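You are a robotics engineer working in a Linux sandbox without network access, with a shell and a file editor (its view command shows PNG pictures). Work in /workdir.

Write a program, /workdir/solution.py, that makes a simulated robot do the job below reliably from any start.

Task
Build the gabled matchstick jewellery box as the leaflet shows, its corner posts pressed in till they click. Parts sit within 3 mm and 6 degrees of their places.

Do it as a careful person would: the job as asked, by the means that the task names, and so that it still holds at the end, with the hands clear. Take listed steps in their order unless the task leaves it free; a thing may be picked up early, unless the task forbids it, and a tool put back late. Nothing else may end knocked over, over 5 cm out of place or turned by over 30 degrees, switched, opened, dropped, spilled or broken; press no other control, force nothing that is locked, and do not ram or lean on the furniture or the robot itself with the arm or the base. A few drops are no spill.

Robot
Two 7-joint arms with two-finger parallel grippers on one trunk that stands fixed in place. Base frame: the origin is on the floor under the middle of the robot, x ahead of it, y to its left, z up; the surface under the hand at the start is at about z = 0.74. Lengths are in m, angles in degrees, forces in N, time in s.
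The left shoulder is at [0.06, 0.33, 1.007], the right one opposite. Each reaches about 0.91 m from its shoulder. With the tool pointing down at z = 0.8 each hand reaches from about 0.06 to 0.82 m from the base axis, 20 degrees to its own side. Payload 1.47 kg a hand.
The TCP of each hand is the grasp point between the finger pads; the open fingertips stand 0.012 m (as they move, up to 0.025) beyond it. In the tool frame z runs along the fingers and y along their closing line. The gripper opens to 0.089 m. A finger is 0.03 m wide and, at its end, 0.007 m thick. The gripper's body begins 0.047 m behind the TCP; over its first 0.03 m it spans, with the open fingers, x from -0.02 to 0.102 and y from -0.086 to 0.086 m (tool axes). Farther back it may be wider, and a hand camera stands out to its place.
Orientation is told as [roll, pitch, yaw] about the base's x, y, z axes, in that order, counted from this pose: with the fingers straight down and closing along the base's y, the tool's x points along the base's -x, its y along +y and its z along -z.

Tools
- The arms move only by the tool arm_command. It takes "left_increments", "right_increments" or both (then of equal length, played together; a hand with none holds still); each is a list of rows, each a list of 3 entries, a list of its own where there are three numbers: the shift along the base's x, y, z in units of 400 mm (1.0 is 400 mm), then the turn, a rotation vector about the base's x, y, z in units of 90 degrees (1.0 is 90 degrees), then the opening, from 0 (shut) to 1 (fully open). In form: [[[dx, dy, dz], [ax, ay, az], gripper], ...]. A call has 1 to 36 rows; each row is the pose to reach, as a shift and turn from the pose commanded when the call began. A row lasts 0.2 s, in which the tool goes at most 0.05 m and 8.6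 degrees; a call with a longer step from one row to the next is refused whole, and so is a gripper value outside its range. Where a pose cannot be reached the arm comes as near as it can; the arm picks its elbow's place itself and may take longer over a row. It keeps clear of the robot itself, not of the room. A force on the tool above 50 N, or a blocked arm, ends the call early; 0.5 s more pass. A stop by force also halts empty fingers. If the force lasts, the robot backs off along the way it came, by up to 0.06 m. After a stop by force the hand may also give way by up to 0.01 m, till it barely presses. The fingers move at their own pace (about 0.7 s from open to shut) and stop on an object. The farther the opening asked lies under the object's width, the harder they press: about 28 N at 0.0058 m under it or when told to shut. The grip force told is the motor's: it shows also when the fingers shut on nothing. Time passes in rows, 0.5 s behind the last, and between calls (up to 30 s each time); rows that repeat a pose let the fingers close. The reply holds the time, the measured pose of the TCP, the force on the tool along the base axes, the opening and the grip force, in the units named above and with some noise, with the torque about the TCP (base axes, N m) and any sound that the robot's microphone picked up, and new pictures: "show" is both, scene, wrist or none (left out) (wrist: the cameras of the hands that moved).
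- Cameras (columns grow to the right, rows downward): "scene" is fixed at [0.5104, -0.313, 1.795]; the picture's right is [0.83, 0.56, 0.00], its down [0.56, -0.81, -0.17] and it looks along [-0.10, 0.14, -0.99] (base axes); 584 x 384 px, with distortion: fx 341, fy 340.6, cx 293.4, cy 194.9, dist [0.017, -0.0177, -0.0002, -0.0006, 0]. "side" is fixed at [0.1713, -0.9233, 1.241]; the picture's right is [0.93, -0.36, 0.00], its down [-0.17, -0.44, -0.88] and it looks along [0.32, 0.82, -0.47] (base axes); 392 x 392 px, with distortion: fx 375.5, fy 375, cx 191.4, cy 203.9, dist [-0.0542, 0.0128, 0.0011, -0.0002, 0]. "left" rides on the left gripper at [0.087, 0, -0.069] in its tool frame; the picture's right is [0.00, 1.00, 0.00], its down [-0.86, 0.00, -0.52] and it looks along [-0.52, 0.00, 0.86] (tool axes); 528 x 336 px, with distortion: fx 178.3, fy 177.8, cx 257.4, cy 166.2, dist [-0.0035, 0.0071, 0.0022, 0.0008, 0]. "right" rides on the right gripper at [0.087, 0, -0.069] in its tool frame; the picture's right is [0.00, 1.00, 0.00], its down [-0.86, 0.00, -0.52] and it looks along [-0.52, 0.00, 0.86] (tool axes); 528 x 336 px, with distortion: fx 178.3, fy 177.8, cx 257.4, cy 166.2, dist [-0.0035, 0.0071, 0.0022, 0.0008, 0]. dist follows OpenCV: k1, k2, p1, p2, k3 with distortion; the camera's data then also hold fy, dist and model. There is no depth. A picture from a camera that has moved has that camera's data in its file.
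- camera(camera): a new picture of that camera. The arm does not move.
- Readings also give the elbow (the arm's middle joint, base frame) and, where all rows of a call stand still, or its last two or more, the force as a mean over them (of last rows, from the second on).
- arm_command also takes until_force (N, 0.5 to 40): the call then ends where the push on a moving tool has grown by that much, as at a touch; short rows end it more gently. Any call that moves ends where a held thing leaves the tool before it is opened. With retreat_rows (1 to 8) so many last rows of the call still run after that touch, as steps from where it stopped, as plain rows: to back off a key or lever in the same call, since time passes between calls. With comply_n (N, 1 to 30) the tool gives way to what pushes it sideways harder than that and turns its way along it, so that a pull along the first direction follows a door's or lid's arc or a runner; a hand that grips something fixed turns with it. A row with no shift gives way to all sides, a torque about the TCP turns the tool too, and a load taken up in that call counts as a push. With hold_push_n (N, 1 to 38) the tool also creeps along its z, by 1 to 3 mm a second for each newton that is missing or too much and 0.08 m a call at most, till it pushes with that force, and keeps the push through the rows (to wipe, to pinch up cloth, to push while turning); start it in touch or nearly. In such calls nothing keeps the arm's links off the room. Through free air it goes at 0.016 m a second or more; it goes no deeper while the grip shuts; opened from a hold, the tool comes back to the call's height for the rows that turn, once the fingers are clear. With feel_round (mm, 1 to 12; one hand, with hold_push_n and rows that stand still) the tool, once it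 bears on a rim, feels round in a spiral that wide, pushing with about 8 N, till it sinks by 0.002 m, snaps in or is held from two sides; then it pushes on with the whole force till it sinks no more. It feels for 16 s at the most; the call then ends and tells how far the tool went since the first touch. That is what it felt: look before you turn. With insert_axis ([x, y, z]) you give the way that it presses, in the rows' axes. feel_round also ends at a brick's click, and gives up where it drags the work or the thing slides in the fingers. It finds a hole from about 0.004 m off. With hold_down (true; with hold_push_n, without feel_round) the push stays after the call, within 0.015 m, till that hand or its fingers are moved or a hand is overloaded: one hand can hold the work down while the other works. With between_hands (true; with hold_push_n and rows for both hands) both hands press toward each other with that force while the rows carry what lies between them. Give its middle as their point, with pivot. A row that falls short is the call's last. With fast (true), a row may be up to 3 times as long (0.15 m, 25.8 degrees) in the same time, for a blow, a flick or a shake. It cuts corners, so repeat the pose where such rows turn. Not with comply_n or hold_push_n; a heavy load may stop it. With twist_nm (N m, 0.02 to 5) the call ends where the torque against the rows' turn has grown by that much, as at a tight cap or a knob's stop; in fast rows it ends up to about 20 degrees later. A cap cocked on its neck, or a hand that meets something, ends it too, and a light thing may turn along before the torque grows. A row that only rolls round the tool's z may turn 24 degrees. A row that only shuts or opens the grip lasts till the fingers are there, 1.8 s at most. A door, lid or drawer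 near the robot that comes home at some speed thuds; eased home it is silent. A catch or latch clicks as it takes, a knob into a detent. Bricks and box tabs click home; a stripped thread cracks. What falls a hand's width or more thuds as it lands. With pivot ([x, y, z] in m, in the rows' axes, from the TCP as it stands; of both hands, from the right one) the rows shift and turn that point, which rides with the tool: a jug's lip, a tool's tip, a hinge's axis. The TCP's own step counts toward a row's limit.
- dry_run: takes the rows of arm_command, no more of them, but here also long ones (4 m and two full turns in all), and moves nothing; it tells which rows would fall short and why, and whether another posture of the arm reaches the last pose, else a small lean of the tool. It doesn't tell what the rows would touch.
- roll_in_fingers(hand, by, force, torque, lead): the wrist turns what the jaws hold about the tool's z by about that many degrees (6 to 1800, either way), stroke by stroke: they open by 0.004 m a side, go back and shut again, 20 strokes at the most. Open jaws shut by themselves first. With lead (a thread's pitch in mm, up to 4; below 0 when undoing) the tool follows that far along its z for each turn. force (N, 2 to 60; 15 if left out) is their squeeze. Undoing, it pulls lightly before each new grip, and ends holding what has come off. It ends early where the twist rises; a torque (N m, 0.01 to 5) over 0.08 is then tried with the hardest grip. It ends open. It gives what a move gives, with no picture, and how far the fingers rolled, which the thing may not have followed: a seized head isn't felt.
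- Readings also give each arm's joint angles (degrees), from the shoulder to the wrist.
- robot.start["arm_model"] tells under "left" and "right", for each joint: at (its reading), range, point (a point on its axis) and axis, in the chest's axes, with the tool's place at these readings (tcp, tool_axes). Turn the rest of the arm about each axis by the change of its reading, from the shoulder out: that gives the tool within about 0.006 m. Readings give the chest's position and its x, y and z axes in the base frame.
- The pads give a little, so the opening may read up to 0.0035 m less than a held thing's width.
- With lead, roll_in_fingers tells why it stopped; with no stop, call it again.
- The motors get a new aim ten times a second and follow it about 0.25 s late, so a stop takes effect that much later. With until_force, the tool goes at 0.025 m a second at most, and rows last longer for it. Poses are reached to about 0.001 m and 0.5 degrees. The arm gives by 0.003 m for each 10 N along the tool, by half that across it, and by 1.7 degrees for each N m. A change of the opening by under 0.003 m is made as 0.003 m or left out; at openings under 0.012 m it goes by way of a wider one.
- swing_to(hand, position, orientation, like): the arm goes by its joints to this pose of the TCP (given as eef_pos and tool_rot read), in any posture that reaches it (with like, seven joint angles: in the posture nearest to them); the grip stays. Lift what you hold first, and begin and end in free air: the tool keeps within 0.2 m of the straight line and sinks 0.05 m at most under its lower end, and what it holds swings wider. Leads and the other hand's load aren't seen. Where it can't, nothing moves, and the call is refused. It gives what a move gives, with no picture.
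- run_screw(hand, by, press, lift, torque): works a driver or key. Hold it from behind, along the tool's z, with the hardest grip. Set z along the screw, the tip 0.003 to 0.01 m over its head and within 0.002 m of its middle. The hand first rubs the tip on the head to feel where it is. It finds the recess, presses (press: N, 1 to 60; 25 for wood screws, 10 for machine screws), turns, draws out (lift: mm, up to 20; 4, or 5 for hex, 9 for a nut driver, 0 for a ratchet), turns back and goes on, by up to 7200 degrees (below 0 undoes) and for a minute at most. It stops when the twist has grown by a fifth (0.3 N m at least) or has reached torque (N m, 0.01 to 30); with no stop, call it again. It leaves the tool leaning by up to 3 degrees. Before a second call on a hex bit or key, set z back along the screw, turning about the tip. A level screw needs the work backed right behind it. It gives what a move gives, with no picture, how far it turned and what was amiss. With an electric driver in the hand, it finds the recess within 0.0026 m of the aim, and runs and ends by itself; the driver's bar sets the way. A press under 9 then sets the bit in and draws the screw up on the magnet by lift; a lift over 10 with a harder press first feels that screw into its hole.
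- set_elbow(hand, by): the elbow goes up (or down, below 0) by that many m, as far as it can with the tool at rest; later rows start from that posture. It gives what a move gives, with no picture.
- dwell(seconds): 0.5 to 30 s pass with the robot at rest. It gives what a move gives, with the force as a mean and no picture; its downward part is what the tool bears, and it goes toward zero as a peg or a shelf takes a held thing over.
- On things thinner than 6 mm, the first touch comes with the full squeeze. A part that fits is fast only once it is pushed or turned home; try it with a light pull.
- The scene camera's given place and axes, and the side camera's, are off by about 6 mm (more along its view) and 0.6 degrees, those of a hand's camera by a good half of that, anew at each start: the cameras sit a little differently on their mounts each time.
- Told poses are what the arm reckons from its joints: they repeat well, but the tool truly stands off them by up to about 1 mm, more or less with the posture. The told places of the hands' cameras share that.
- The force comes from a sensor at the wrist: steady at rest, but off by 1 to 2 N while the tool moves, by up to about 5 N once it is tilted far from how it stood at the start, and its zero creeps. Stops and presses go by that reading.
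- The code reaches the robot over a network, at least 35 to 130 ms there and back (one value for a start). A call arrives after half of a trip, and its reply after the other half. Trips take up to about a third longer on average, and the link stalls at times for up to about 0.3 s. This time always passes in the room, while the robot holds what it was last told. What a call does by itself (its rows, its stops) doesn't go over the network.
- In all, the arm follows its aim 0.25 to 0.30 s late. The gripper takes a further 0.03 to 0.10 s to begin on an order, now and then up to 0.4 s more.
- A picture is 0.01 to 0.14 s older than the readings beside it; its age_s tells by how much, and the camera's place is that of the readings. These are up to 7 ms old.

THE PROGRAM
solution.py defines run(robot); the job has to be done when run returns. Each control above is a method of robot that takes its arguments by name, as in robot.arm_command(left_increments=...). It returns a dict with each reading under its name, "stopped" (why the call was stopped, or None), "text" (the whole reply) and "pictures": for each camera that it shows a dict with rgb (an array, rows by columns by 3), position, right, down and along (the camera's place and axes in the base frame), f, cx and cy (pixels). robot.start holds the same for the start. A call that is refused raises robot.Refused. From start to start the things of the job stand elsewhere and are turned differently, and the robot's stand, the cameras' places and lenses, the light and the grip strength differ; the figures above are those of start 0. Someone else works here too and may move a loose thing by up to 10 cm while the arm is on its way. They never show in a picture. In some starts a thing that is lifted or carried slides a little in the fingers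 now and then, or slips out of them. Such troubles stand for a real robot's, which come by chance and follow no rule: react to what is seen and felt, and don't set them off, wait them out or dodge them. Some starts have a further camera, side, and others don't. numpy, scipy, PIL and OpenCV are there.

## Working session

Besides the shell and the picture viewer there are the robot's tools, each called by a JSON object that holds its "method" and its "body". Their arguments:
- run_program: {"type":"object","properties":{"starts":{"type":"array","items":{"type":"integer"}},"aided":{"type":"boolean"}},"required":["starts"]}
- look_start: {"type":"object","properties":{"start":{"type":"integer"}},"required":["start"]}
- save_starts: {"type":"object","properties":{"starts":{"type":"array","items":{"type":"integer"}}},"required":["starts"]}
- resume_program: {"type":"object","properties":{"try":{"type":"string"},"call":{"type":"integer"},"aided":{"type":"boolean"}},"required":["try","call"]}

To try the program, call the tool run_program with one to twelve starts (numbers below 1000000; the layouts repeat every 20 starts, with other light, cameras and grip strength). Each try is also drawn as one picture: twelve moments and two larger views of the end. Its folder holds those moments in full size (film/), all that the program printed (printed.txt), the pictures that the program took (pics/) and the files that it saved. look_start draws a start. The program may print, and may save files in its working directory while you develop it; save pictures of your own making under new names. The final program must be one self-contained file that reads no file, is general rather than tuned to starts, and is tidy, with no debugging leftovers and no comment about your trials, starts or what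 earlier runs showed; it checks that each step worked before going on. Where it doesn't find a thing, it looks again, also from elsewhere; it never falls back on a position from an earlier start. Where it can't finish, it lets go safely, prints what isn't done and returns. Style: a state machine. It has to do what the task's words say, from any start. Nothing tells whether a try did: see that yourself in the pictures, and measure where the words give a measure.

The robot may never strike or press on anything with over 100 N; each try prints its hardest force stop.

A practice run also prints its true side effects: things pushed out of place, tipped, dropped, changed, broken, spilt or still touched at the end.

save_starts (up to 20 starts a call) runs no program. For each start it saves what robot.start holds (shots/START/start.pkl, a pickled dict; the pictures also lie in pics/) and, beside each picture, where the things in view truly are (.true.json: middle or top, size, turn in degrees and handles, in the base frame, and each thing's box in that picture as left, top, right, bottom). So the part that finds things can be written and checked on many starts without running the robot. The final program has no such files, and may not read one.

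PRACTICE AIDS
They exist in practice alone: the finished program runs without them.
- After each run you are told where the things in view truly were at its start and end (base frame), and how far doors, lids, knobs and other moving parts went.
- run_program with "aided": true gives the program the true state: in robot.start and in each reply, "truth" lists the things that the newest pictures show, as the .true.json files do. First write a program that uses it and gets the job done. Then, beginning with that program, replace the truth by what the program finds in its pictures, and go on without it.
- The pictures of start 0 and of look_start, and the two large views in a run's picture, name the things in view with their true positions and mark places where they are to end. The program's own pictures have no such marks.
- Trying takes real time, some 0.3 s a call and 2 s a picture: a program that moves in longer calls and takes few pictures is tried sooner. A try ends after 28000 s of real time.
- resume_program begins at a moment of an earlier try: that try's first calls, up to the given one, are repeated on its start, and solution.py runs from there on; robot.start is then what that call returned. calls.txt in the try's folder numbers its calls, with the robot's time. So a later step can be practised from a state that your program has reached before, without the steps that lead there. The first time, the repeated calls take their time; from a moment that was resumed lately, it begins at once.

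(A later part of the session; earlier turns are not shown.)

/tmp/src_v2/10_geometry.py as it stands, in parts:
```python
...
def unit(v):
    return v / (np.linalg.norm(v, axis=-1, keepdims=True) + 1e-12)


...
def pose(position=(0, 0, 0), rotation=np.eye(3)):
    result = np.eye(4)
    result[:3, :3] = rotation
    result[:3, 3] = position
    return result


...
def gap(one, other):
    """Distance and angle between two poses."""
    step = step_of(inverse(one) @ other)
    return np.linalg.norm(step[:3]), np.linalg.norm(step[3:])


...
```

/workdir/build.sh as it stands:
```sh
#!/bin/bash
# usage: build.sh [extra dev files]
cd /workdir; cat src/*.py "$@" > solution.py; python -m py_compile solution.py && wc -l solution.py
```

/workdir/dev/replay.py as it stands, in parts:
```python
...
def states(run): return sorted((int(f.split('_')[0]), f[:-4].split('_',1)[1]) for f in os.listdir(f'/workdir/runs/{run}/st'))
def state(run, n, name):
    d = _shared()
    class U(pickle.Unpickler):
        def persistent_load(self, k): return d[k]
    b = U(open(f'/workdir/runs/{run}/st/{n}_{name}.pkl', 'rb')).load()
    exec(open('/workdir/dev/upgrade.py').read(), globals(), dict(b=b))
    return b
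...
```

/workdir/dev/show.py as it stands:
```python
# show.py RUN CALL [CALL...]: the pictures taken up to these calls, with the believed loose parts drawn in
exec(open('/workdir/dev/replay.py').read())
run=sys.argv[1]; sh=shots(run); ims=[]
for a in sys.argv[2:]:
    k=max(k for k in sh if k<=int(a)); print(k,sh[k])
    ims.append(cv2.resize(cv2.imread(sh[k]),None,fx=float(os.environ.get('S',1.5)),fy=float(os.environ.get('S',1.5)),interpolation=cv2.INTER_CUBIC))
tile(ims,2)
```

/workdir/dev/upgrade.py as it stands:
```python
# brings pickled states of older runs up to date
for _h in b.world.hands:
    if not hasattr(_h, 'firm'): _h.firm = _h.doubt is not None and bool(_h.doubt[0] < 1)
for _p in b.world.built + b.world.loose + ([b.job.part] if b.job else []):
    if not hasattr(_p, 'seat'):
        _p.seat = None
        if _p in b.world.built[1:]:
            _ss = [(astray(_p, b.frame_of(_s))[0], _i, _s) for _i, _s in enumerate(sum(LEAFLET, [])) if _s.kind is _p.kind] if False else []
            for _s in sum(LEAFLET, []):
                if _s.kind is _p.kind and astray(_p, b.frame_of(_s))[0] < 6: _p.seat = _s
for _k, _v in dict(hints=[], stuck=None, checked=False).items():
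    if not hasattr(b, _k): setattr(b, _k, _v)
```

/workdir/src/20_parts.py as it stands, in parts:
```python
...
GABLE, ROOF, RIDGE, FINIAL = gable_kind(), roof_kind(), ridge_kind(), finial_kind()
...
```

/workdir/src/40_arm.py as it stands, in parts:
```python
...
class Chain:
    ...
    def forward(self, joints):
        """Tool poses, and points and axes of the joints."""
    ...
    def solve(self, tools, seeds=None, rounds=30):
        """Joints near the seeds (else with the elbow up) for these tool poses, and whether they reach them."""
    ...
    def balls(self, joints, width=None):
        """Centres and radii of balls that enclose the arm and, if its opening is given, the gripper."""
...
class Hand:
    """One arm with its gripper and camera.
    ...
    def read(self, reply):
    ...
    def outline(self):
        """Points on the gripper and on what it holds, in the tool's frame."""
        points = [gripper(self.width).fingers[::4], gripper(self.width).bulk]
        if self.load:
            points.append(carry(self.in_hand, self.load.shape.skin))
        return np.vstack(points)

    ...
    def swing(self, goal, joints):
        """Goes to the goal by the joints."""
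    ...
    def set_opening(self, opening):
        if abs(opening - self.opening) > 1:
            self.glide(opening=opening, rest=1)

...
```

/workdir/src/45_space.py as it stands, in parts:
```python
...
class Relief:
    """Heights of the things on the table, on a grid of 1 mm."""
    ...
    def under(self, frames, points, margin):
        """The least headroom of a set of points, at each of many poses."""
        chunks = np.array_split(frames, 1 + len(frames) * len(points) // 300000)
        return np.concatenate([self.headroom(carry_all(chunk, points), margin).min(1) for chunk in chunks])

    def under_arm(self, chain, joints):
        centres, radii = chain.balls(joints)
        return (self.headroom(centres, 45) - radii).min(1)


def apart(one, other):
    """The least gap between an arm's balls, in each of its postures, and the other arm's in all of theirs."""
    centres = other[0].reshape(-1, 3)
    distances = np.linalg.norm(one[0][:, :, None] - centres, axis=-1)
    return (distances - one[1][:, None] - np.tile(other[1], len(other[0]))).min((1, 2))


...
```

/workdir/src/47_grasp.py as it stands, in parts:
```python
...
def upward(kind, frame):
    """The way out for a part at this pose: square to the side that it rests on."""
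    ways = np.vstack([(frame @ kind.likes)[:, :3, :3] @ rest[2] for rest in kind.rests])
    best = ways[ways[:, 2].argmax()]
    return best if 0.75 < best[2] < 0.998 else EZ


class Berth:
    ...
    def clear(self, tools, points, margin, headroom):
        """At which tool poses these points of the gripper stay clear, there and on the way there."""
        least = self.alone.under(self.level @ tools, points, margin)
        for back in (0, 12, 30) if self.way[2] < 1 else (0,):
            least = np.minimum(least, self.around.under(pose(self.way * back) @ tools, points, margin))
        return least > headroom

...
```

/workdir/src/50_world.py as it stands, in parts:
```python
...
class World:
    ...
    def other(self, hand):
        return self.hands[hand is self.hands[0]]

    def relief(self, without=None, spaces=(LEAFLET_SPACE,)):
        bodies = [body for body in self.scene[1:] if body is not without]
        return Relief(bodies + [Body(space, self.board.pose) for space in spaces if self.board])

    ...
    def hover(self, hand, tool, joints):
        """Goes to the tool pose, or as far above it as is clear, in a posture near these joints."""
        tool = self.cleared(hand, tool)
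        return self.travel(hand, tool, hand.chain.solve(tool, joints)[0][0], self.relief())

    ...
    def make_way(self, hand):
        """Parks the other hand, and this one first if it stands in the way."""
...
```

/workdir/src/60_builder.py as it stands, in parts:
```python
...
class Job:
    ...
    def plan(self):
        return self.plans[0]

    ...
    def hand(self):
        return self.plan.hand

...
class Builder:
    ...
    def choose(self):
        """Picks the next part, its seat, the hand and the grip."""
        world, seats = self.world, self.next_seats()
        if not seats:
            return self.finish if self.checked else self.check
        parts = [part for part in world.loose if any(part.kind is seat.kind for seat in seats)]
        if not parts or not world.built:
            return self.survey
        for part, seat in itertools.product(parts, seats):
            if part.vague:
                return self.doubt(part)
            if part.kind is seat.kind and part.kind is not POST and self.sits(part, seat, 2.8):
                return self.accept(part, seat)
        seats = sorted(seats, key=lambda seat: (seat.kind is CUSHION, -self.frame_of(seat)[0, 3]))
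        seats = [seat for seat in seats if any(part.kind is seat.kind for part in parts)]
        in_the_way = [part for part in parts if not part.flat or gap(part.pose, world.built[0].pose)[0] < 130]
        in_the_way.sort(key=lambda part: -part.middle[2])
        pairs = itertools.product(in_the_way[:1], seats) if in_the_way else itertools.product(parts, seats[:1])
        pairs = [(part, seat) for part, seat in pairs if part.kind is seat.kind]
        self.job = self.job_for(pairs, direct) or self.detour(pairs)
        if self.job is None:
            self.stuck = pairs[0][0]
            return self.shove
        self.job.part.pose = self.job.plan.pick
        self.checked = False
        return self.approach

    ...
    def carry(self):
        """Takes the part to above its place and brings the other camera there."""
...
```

View /workdir/v/a.png

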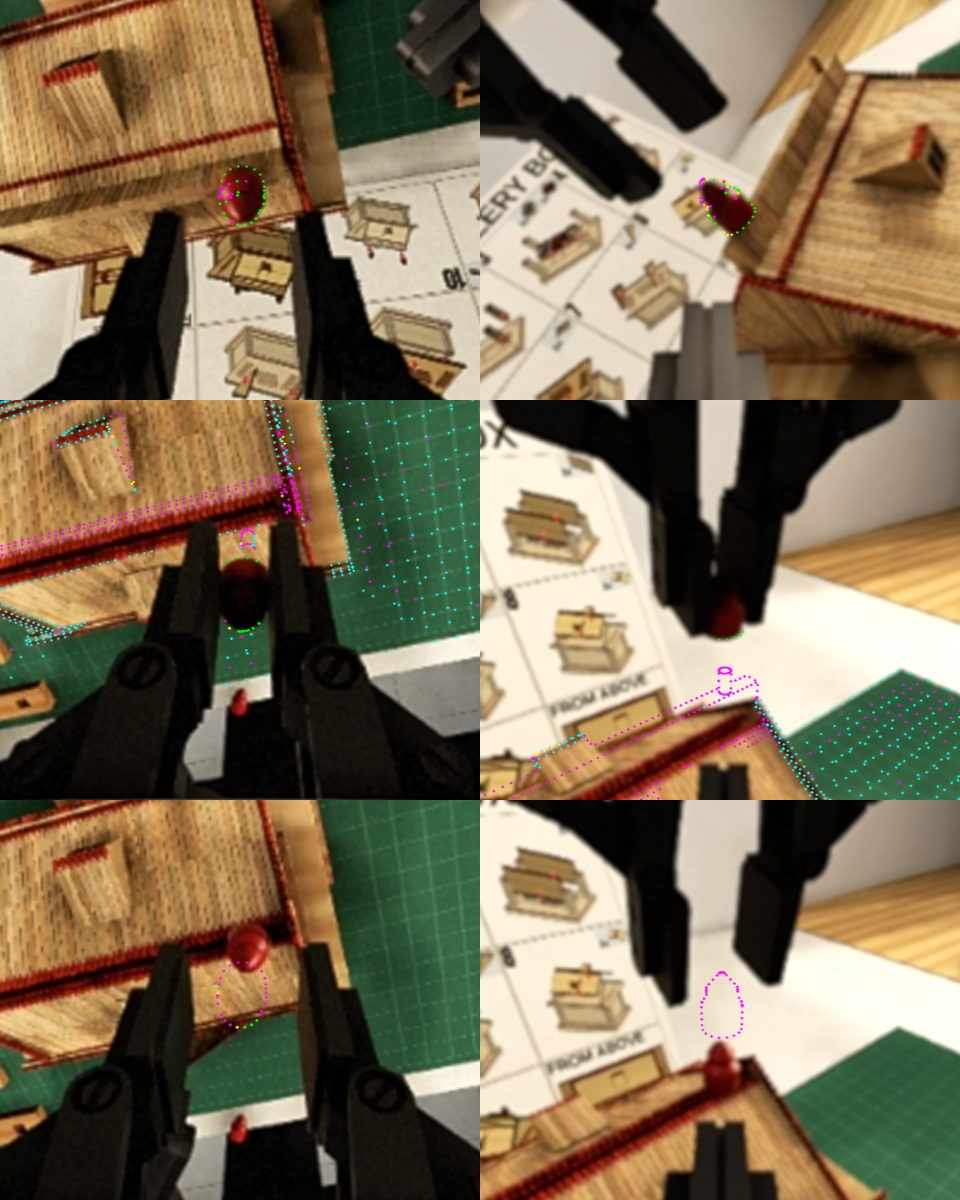

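```bash
cd /workdir && cat > dev/dry.py <<'EOF'
# an ideal robot for replaying the moves of a state offline
exec(open('/workdir/dev/replay.py').read())
MOVES=[]
def _glide(self,*goals,opening=None,**k):
    if opening is not None: self.opening=self.width=float(opening) if not self.load else self.width
    for g in goals:
        q=self.chain.solve(g,self.joints)[0][0]; MOVES.append((self,'glide',self.joints,q,self.outline())); self.joints=q; self.tool=self.aim=g
    return True
def _swing(self,g,q):
    MOVES.append((self,'swing',self.joints,q,self.outline())); self.joints=q; self.tool=self.aim=g
Hand.glide,Hand.swing,Hand.settle=_glide,_swing,lambda s:None
def report(w,bodies=None):
    rel=Relief(bodies) if bodies else w.relief(spaces=())
    for h,kind,a,b,out in MOVES:
        path=np.linspace(a,b,60); tools=h.chain.forward(path)[0]
        c=rel.under(tools,out,3); ca=rel.under_arm(h.chain,path)
        print(h.name,kind,tools[0,:3,3].round(0),'->',tools[-1,:3,3].round(0),'dq',(b-a).round(0),'clear %.0f at %d; arm %.0f at %d'%(c.min(),c.argmin(),ca.min(),ca.argmin()))
    MOVES.clear()
EOF
cat > /tmp/t3.py <<'EOF'
exec(open('/workdir/dev/dry.py').read())
b=state('021_start11',1053,'approach'); w=b.world; j=b.job
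for h in w.hands: print(h.name,h.tool[:3,3],h.tool[:3,2],h.joints,h.width)
top=[p for p in w.built if p.kind in (RIDGE,FINIAL)]
w.make_way(j.hand); j.hand.set_opening(j.plan.pick_opening)
w.hover(j.hand, pose(upward(j.part.kind, j.part.pose) * 25) @ j.part.pose @ j.plan.grip, j.plan.pick_joints)
report(w,top)
b2=state('021_start11',1061,'grasp')
for h,g in zip(w.hands,b2.world.hands): print(h.name,h.joints,g.joints)
b=state('021_start11',1064,'carry'); w=b.world; top=[p for p in w.built if p.kind in (RIDGE,FINIAL)]
b.carry(); report(w,top)
b2=state('021_start11',1070,'align')
for h,g in zip(w.hands,b2.world.hands): print(h.name,h.joints,g.joints)
EOF
python /tmp/t3.py; python dev/show.py 021_start11 1061 1052 1053 1072
```

```text
left [578.1  64.5 917.5] [ 0.55 -0.83  0.03] [  9.9  21.1   1.3 134.2 132.6  74.2 154.5] 0.0
right [619.4 -18.1 972.6] [-0.01 -0.   -1.  ] [  28.6   36.4    0.8   64.9   -0.5   79.3 -135.9] 31.099999999999998
left swing [579.  65. 918.] -> [ 494.  232. 1015.] dq [-26. -26.  -1.  -3. -66.   4. -80.] clear 108 at 0; arm 119 at 0
left swing [ 494.  232. 1015.] -> [ 300.  540. 1070.] dq [-26. -26.  -1.  -3. -66.   4. -80.] clear 213 at 0; arm 177 at 0
right glide [620. -18. 973.] -> [619. -18. 999.] dq [ 0.  0.  0. -5.  0.  5. -0.] clear 36 at 0; arm 137 at 0
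right swing [619. -18. 999.] -> [ 617. -324.  915.] dq [-27. -19.   1.  43.  -8. -26. 107.] clear 21 at 23; arm 133 at 32
right swing [ 617. -324.  915.] -> [ 420. -502.  822.] dq [-27. -19.   1.  43.  -8. -26. 107.] clear 55 at 59; arm 177 at 12
right glide [ 420. -502.  822.] -> [ 420. -502.  802.] dq [-0.  3. -0.  0. -2. -4.  2.] clear 35 at 59; arm 159 at 59
left [-41.16 -31.19   0.   128.73  -0.    82.47  -6.19] [-41.6 -31.2   0.3 128.8   0.   82.4  -6.1]
right [-25.25   2.57   1.89 146.73 -19.76  27.61  80.74] [-19.4   2.6  -3.8 146.7 -19.3  27.6  80.4]
right glide [ 419. -501.  786.] -> [ 419. -501.  825.] dq [-0. -7.  1. -1.  3.  7. -3.] clear 16 at 0; arm 143 at 0
right swing [ 419. -501.  825.] -> [ 623. -135. 1003.] dq [ 40.  19.   3. -55.  11.  32. -40.] clear 48 at 58; arm 159 at 53
right glide [ 623. -135. 1003.] -> [ 623. -135.  967.] dq [-0.  1. -0.  4. -0. -5.  1.] clear 15 at 59; arm 142 at 59
left swing [ 299.  541. 1070.] -> [ 653.  339. 1007.] dq [ 40.  32.  -0.   0.  -0. -75.   3.] clear 239 at 59; arm 177 at 0
left swing [ 653.  339. 1007.] -> [548. -75. 974.] dq [ 40.  32.  -0.   0.  -0. -75.   3.] clear 24 at 49; arm 104 at 59
left glide [548. -75. 974.] -> [548. -75. 924.] dq [ 0.  9. -0. -3.  0. -6. -0.] clear 132 at 59; arm 54 at 59
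left [ 39.26  42.34   0.2  125.99  -0.7  -73.48   0.01] [-10.   69.3  63.1 126.6  -4.4 -71.7 -56.5]
right [20.97 18.23  0.07 95.83 -6.9  58.03 39.2 ] [20.2 18.4  1.  95.4 -7.2 58.5 39.5]
1061 /workdir/runs/021_start11/pics/1124_right.png
1052 /workdir/runs/021_start11/pics/1115_right.png
1053 /workdir/runs/021_start11/pics/1116_left.png
1072 /workdir/runs/021_start11/pics/1135_right.png
```

View /workdir/v/a.png

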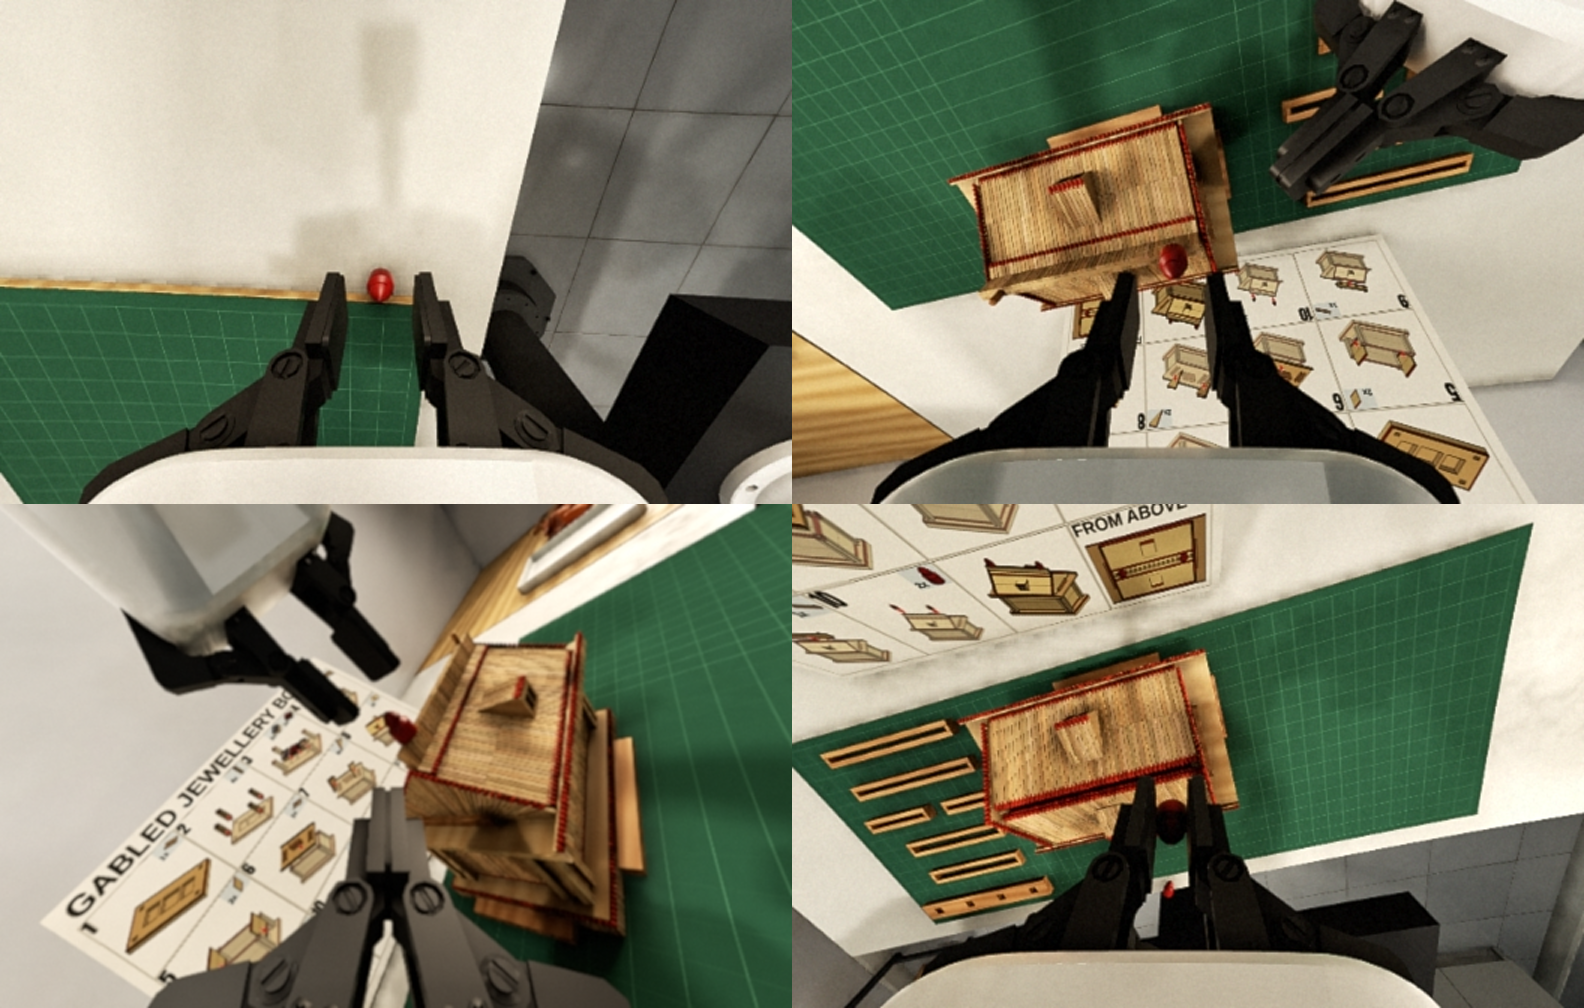

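```bash
cd /workdir && cat > /tmp/t4.py <<'EOF'
exec(open('/workdir/dev/dry.py').read())
for run in sys.argv[1:]:
    st=states(run)
    for i,(n,name) in enumerate(st):
        if name!='carry': continue
        nxt=[(m,s) for m,s in st if m>n][:1]
        if not nxt or nxt[0][1]!='align': continue
        b=state(run,n,name); w=b.world; MOVES.clear()
        try: b.carry()
        except Hitch: continue
        b2=state(run,*nxt[0])
        for h,g in zip(w.hands,b2.world.hands):
            if gap(h.tool,g.tool)[0]>5: print(run,n,'other pose'); continue
            d=np.abs(h.joints-g.joints).max()
            print(run,n,h.name,'W' if h is b.job.hand else 'o','%.0f'%d,h.joints.round(0),g.joints.round(0) if d>8 else '',flush=True)
EOF
(python /tmp/t4.py 020_start1 020_start2 020_start13 021_start3 021_start4 > /tmp/o1.txt & python /tmp/t4.py 020_start15 021_start11 021_start19 021_start6 > /tmp/o2.txt; wait); cat /tmp/o1.txt /tmp/o2.txt > /tmp/o.txt; wc -l /tmp/o.txt; awk '$5>8' /tmp/o.txt; echo; python - <<'EOF'
import re,numpy as np
np.set_printoptions(suppress=True,linewidth=150)
Q=[];D=[]
for l in open('/tmp/o.txt'):
    m=re.match(r'\S+ \d+ \w+ (\w) (\d+) \[(.*?)\]',l)
    if m: Q.append([float(x) for x in m[3].split()]);D.append(int(m[2]))
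Q=np.array(Q);D=np.array(D);print(np.bincount(np.minimum(D,10)))
print(Q[(Q[:,5]<0)&(D<=8)])
EOF
```

```text
262 /tmp/o.txt
021_start3 150 left o 9 [  44.   13.   -0.  169. -153.   81.  142.] [  35.   13.    8.  170. -154.   82.  140.]
021_start3 382 right o 10 [  40.    8.   -1.  147. -152.   38.  167.] [  30.    8.    9.  147. -152.   39.  166.]
021_start3 1036 left o 67 [ 29.  36.   1. 146. -10. -87.  -1.] [ 89.  70. -66. 144.   2. -91.  59.]
021_start11 1064 left o 63 [ 39.  42.   0. 126.  -1. -73.   0.] [-10.  69.  63. 127.  -4. -72. -56.]
021_start6 315 left o 12 [  12.    3.    0.  158.  121.   56. -126.] [   0.    3.   12.  158.  122.   56. -127.]

[ 61 111  67  12   0   0   2   1   1   1   4]
[[ 37.  47.  -2. 125.  13. -59.  35.]
 [ 13.  48.   2. 128. -22. -75. -39.]
 [ 31.  46.   1. 131.  -8. -70.  -1.]
 [ 35.  43.   0. 151.  -5. -87.  -1.]
 [ 36.  42.   0. 151.  -3. -86.  -1.]
 [ 25.  42.  -1. 132.   4. -66.   0.]
 [ 36.  44.   1. 139.  -3. -76.  -1.]
 [ 30.  36.   2. 138.  -9. -55.   0.]
 [ 52.  33.  -1. 147.  10. -61.   1.]]
```

```bash
cd /workdir && cat > /tmp/t4.py <<'EOF'
exec(open('/workdir/dev/dry.py').read())
def _swing(self,g,q):
    o=W.other(self); path=np.linspace(self.joints,q,40); tools=self.chain.forward(path)[0][:,:3,3]
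    ap=apart(self.chain.balls(path,self.width),o.chain.balls(o.joints,o.width))
    line=unit(tools[-1]-tools[0]); off=np.linalg.norm(np.cross(tools-tools[0],line),axis=1).max()
    SW.append((self,ap.min(),ap[-1],off,min(tools[0,2],tools[-1,2])-tools[:,2].min(),np.abs(q-self.joints).max())); self.joints=q; self.tool=self.aim=g
Hand.swing=_swing
for run in sys.argv[1:]:
    st=states(run)
    for i,(n,name) in enumerate(st):
        if name!='carry': continue
        nxt=[(m,s) for m,s in st if m>n][:1]
        if not nxt or nxt[0][1]!='align': continue
        b=state(run,n,name); W=w=b.world; SW=[]
        try: b.carry()
        except Hitch: continue
        b2=state(run,*nxt[0])
        for h,g in zip(w.hands,b2.world.hands):
            s=[x[1:] for x in SW if x[0] is h]
            if gap(h.tool,g.tool)[0]>5 or not s or h is b.job.hand: continue
            print(run,n,h.name,'%.0f'%np.abs(h.joints-g.joints).max(),'apart %.0f end %.0f off %.0f sink %.0f dq %.0f'%s[-1],'J6 %.0f'%h.joints[5],flush=True)
EOF
(python /tmp/t4.py 020_start1 020_start2 020_start13 021_start3 021_start4 > /tmp/o1.txt & python /tmp/t4.py 020_start15 021_start11 021_start19 021_start6 > /tmp/o2.txt; wait); cat /tmp/o1.txt /tmp/o2.txt > /tmp/o.txt; sort -n -k6 /tmp/o.txt | head -24; echo; awk '$4>20 || $NF<0' /tmp/o.txt
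```

```text
020_start1 197 right 0 apart -1 end 10 off 54 sink 0 dq 66 J6 41
021_start11 932 left 0 apart -1 end 24 off 97 sink 0 dq 74 J6 77
020_start13 557 right 1 apart -0 end 12 off 101 sink 0 dq 76 J6 77
021_start3 969 left 2 apart -0 end 24 off 76 sink 0 dq 82 J6 74
021_start11 107 left 0 apart 1 end 10 off 54 sink 0 dq 64 J6 40
021_start3 110 left 1 apart 1 end 10 off 42 sink 0 dq 62 J6 49
020_start15 278 left 0 apart 2 end 51 off 71 sink 0 dq 73 J6 72
020_start15 774 left 2 apart 2 end 24 off 91 sink 0 dq 77 J6 66
021_start11 1064 left 63 apart 2 end 3 off 71 sink 0 dq 75 J6 -73
021_start19 432 left 1 apart 2 end 10 off 49 sink 0 dq 78 J6 35
021_start3 382 right 10 apart 2 end 35 off 94 sink 0 dq 83 J6 38
020_start2 207 right 1 apart 3 end 25 off 86 sink 0 dq 60 J6 66
021_start19 168 right 0 apart 3 end 10 off 47 sink 0 dq 61 J6 44
020_start13 106 right 1 apart 4 end 10 off 55 sink 0 dq 60 J6 38
020_start15 102 left 1 apart 4 end 10 off 55 sink 0 dq 60 J6 38
020_start1 108 right 0 apart 5 end 11 off 55 sink 0 dq 60 J6 38
021_start11 705 right 1 apart 6 end 15 off 77 sink 0 dq 65 J6 86
021_start19 116 right 0 apart 6 end 10 off 88 sink 0 dq 79 J6 48
021_start4 61 left 0 apart 6 end 6 off 42 sink 0 dq 48 J6 22
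020_start1 569 right 1 apart 7 end 16 off 97 sink 0 dq 76 J6 78
020_start2 339 left 2 apart 8 end 8 off 54 sink 0 dq 68 J6 -59
021_start3 1036 left 67 apart 9 end 17 off 66 sink 7 dq 81 J6 -87
021_start4 410 right 3 apart 9 end 40 off 101 sink 0 dq 78 J6 37
021_start3 61 left 2 apart 10 end 35 off 78 sink 0 dq 87 J6 62

020_start2 339 left 2 apart 8 end 8 off 54 sink 0 dq 68 J6 -59
020_start2 429 right 1 apart 26 end 26 off 65 sink 0 dq 77 J6 -75
020_start13 289 right 1 apart 60 end 67 off 66 sink 0 dq 73 J6 -70
021_start3 342 right 1 apart 56 end 69 off 63 sink 4 dq 81 J6 -87
021_start3 1036 left 67 apart 9 end 17 off 66 sink 7 dq 81 J6 -87
021_start4 453 right 1 apart 34 end 53 off 65 sink 2 dq 83 J6 -86
020_start15 360 right 0 apart 52 end 53 off 54 sink 0 dq 74 J6 -66
021_start11 329 left 1 apart 40 end 54 off 65 sink 0 dq 76 J6 -76
021_start11 1064 left 63 apart 2 end 3 off 71 sink 0 dq 75 J6 -73
021_start19 310 right 1 apart 28 end 34 off 58 sink 0 dq 65 J6 -55
021_start6 464 left 2 apart 20 end 34 off 56 sink 0 dq 68 J6 -61
```

```bash
cd /workdir && cat > /tmp/t5.py <<'EOF'
exec(open('/workdir/dev/dry.py').read())
out={}
for run,n in (('021_start11',1064),('021_start3',1036)):
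    b=state(run,n,'carry'); w=b.world; MOVES.clear(); b.carry()
    out[run]=[(h.name,k,q.round(2).tolist()) for h,k,a,q,_ in MOVES]
open('/workdir/dev/exp9.py','w').write('CASES=%r\n'%out+'''
np.set_printoptions(precision=0, suppress=True, linewidth=200)
def run(robot):
    w=World(robot); H={h.name:h for h in w.hands}; L,R=w.hands
    def go(h,q):
        q=np.array(q); g=h.chain.forward(q)[0][0]
        try: h.swing(g,q)
        except robot.Refused as e: return 'refused'
        return 'dev %.0f'%np.abs(h.joints-q).max()
    PL=[-41.16,-31.19,0,128.73,0,82.47,-6.19]
    for name,moves in CASES.items():
        rq=np.array([q for h,k,q in moves if h=='right'][-1]); ls=[q for h,k,q in moves if h=='left' and k=='swing']
        for dy in (-200,0,-10,-20,-35):
            go(L,PL)
            t=pose((0,dy,0))@R.chain.forward(rq)[0][0]
            go(R,R.chain.solve(t,rq)[0][0]); R.set_opening(16); L.set_opening(0)
            res=[go(L,q) for q in ls]
            ap=apart(L.chain.balls(np.linspace(ls[-2],ls[-1],40),0),R.chain.balls(R.joints,R.width))
            print(name,dy,res,'apart min %.0f end %.0f'%(ap.min(),ap[-1]),L.joints,[l for l in L.reply['text'].split('\\n') if ':' not in l][:2])
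            go(L,ls[0])
''')
EOF
python /tmp/t5.py; echo "def TRACE(*a): pass" > dev/notrace.py; ./build.sh dev/notrace.py dev/exp9.py
```

```text
2382 solution.py
```

{"method": "run_program", "body": {"starts": [11], "aided": true}}

```text
start 11: the program ran to its end; ended at 125 s after 52 calls; force stops 0; side effects: none; picture: runs/022_start11/film.png
truly, at the start (base frame, m): ring cushion middle [0.377, -0.258, 0.76], turned -90.0 degrees; earring dish middle [0.451, -0.314, 0.763], turned -45.0 degrees; earring dish middle [0.39, -0.397, 0.763], turned 150.0 degrees; long wall middle [0.677, 0.195, 0.788], turned -90.0 degrees; long wall middle [0.63, 0.195, 0.788], turned -90.0 degrees; end wall middle [0.583, 0.25, 0.788], turned -90.0 degrees; end wall middle [0.583, 0.14, 0.788], turned -90.0 degrees; lid board middle [0.464, -0.017, 0.769], turned -88.0 degrees; gable end middle [0.482, 0.2, 0.778], turned -90.0 degrees; gable end middle [0.534, 0.2, 0.778], turned 90.0 degrees; roof panel middle [0.537, -0.3, 0.762], turned -90.0 degrees; roof panel middle [0.649, -0.3, 0.762], turned 90.0 degrees; ridge middle [0.612, -0.443, 0.769], turned 0.0 degrees; finial middle [0.422, -0.513, 0.747], turned 8.0 degrees; finial middle [0.504, -0.432, 0.762], turned 125.0 degrees; corner post middle [0.423, 0.295, 0.794], turned -90.0 degrees
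truly, at the end (base frame, m): ring cushion middle [0.377, -0.258, 0.76], turned -90.0 degrees; earring dish middle [0.451, -0.314, 0.763], turned -45.0 degrees; earring dish middle [0.39, -0.397, 0.763], turned 150.0 degrees; long wall middle [0.677, 0.195, 0.788], turned -90.0 degrees; long wall middle [0.63, 0.195, 0.788], turned -90.0 degrees; end wall middle [0.583, 0.25, 0.788], turned -90.0 degrees; end wall middle [0.583, 0.14, 0.788], turned -90.0 degrees; lid board middle [0.464, -0.017, 0.769], turned -88.0 degrees; gable end middle [0.482, 0.2, 0.778], turned -90.0 degrees; gable end middle [0.534, 0.2, 0.778], turned 90.0 degrees; roof panel middle [0.537, -0.3, 0.762], turned -90.0 degrees; roof panel middle [0.649, -0.3, 0.762], turned 90.0 degrees; ridge middle [0.612, -0.443, 0.769], turned 0.0 degrees; finial middle [0.422, -0.513, 0.747], turned 8.0 degrees; finial middle [0.504, -0.432, 0.762], turned 125.0 degrees; corner post middle [0.423, 0.295, 0.794], turned -90.0 degrees
021_start11 -200 ['dev 5', 'dev 69'] apart min 169 end 169 [-14.  63.  70. 129.   3. -68. -58.] []
021_start11 0 ['dev 5', 'dev 69'] apart min 2 end 3 [-13.  63.  70. 129.   3. -69. -58.] []
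021_start11 -10 ['dev 4', 'dev 69'] apart min 8 end 8 [-13.  63.  69. 129.   2. -68. -58.] []
021_start11 -20 ['dev 4', 'dev 69'] apart min 15 end 15 [-13.  63.  70. 129.   3. -69. -58.] []
021_start11 -35 ['dev 5', 'dev 69'] apart min 24 end 24 [-14.  63.  70. 129.   2. -68. -58.] []
021_start3 -200 ['dev 3', 'dev 76'] apart min 175 end 175 [ 93.  64. -75. 147.  -6. -87.  60.] []
021_start3 0 ['dev 3', 'dev 76'] apart min 7 end 16 [ 93.  64. -75. 147.  -6. -87.  60.] []
021_start3 -10 ['dev 4', 'dev 76'] apart min 16 end 22 [ 93.  64. -75. 147.  -7. -87.  60.] []
021_start3 -20 ['dev 3', 'dev 76'] apart min 23 end 28 [ 93.  64. -75. 147.  -6. -87.  60.] []
021_start3 -35 ['dev 3', 'dev 76'] apart min 34 end 37 [ 93.  64. -75. 147.  -7. -87.  60.] []
```

```bash
cd /workdir && head -1 dev/exp9.py > /tmp/h && cat /tmp/h - > dev/exp10.py <<'EOF'
np.set_printoptions(precision=0, suppress=True, linewidth=200)
def run(robot):
    w=World(robot); L,R=w.hands
    def go(h,q):
        q=np.array(q,float); g=h.chain.forward(q)[0][0]
        try: h.swing(g,q)
        except robot.Refused as e: return 'refused'
        return 'dev %.0f'%np.abs(h.joints-q).max()
    PL=[-41.16,-31.19,0,128.73,0,82.47,-6.19]
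    go(R,[41,-31,0,128,0,82,6]); L.set_opening(0)
    for name,moves in CASES.items():
        mid,end=[np.array(q) for h,k,q in moves if h=='left' and k=='swing']
        print(name,mid,end)
        go(L,PL); print('as planned',go(L,mid),L.joints,go(L,end),'again',go(L,end),L.joints)
        go(L,PL); print('direct',go(L,end),L.joints)
        go(L,PL); print('six steps',[go(L,q) for q in list(np.linspace(PL,mid,4)[1:])+list(np.linspace(mid,end,7)[1:])],L.joints)
        for k,d in ((6,30),(5,15),(1,8),(1,-10),(0,-30),(3,-15),(4,20)):
            e=end.copy(); e[k]+=d
            go(L,PL); go(L,mid); print('joint',k+1,d,go(L,e),L.joints, L.tool[:3,3])
EOF
./build.sh dev/notrace.py dev/exp10.py
```

```text
2381 solution.py
```

{"method": "run_program", "body": {"starts": [11], "aided": true}}

```text
start 11: the program ran to its end; ended at 212 s after 76 calls; force stops 0; side effects: none; picture: runs/023_start11/film.png
truly, at the start (base frame, m): ring cushion middle [0.377, -0.258, 0.76], turned -90.0 degrees; earring dish middle [0.451, -0.314, 0.763], turned -45.0 degrees; earring dish middle [0.39, -0.397, 0.763], turned 150.0 degrees; long wall middle [0.677, 0.195, 0.788], turned -90.0 degrees; long wall middle [0.63, 0.195, 0.788], turned -90.0 degrees; end wall middle [0.583, 0.25, 0.788], turned -90.0 degrees; end wall middle [0.583, 0.14, 0.788], turned -90.0 degrees; lid board middle [0.464, -0.017, 0.769], turned -88.0 degrees; gable end middle [0.482, 0.2, 0.778], turned -90.0 degrees; gable end middle [0.534, 0.2, 0.778], turned 90.0 degrees; roof panel middle [0.537, -0.3, 0.762], turned -90.0 degrees; roof panel middle [0.649, -0.3, 0.762], turned 90.0 degrees; ridge middle [0.612, -0.443, 0.769], turned 0.0 degrees; finial middle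 [0.422, -0.513, 0.747], turned 8.0 degrees; finial middle [0.504, -0.432, 0.762], turned 125.0 degrees; corner post middle [0.423, 0.295, 0.794], turned -90.0 degrees
truly, at the end (base frame, m): ring cushion middle [0.377, -0.258, 0.76], turned -90.0 degrees; earring dish middle [0.451, -0.314, 0.763], turned -45.0 degrees; earring dish middle [0.39, -0.397, 0.763], turned 150.0 degrees; long wall middle [0.677, 0.195, 0.788], turned -90.0 degrees; long wall middle [0.63, 0.195, 0.788], turned -90.0 degrees; end wall middle [0.583, 0.25, 0.788], turned -90.0 degrees; end wall middle [0.583, 0.14, 0.788], turned -90.0 degrees; lid board middle [0.464, -0.017, 0.769], turned -88.0 degrees; gable end middle [0.482, 0.2, 0.778], turned -90.0 degrees; gable end middle [0.534, 0.2, 0.778], turned 90.0 degrees; roof panel middle [0.537, -0.3, 0.762], turned -90.0 degrees; roof panel middle [0.649, -0.3, 0.762], turned 90.0 degrees; ridge middle [0.612, -0.443, 0.769], turned 0.0 degrees; finial middle [0.422, -0.513, 0.747], turned 8.0 degrees; finial middle [0.504, -0.432, 0.762], turned 125.0 degrees; corner post middle [0.423, 0.295, 0.794], turned -90.0 degrees
021_start11 [ -1.   1.   0. 129.  -0.   7.  -3.] [ 39.  33.   0. 129.  -1. -68.   0.]
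as planned dev 5 [ -6.   1.   5. 129.   0.   8.  -4.] dev 69 again dev 1 [ 38.  33.   1. 129.  -1. -68.  -0.]
direct dev 69 [-13.  63.  70. 129.   2. -68. -58.]
six steps ['dev 1', 'dev 1', 'dev 7', 'dev 3', 'dev 2', 'dev 4', 'dev 1', 'dev 1', 'dev 1'] [ 38.  33.   1. 129.  -0. -68.  -1.]
joint 7 30 dev 75 [ 94.  70. -75. 129.  -4. -70.  96.] [547. -74. 974.]
joint 6 15 dev 1 [ 38.  33.   2. 129.  -0. -53.  -1.] [551. -78. 906.]
joint 2 8 dev 1 [ 38.  42.   1. 129.  -0. -68.  -1.] [540. -68. 886.]
joint 2 -10 dev 176 [ -58.  -70.   85.  128.  175.   48. -106.] [ 544.  -72. 1085.]
joint 1 -30 dev 83 [-48.  83.  84. 129.   3. -69. -82.] [684. 223. 974.]
joint 4 -15 dev 176 [-31.  51.  82. 116. 175.  47. 133.] [ 587. -106. 1094.]
joint 5 20 dev 92 [ 99.  85. -85. 134.  -3. -56.  92.] [593.   2. 969.]
021_start3 [ -6.  -3.   1. 139.  -5.   1.  -3.] [ 29.  25.   1. 149. -10. -80.   1.]
as planned dev 3 [ -9.  -3.   4. 139.  -6.   2.  -2.] dev 76 again dev 1 [ 28.  25.   2. 150. -10. -79.   0.]
direct dev 76 [ 93.  64. -75. 147.  -7. -87.  60.]
six steps ['dev 1', 'dev 0', 'dev 6', 'dev 8', 'dev 0', 'dev 3', 'dev 1', 'dev 0', 'dev 1'] [ 28.  25.   2. 150. -10. -80.   0.]
joint 7 30 dev 73 [ 92.  60. -72. 147.  -7. -87.  86.] [496.  25. 973.]
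joint 6 15 dev 1 [ 28.  25.   2. 149. -10. -64.   0.] [502.  22. 906.]
joint 2 8 dev 1 [ 28.  33.   2. 150. -10. -79.   0.] [488.  30. 899.]
joint 2 -10 dev 182 [ -40.  -47.   73.  150.  172.   57. -132.] [ 495.   27. 1065.]
joint 1 -30 dev 75 [ 63.  62. -74. 147.  -7. -87.  58.] [590. 285. 973.]
joint 4 -15 dev 184 [ -56.  -28.   85.  139.  174.   61. -150.] [ 549.   -3. 1076.]
joint 5 20 dev 83 [ 98.  78. -82. 152.  -0. -72.  78.] [541. 103. 972.]
```

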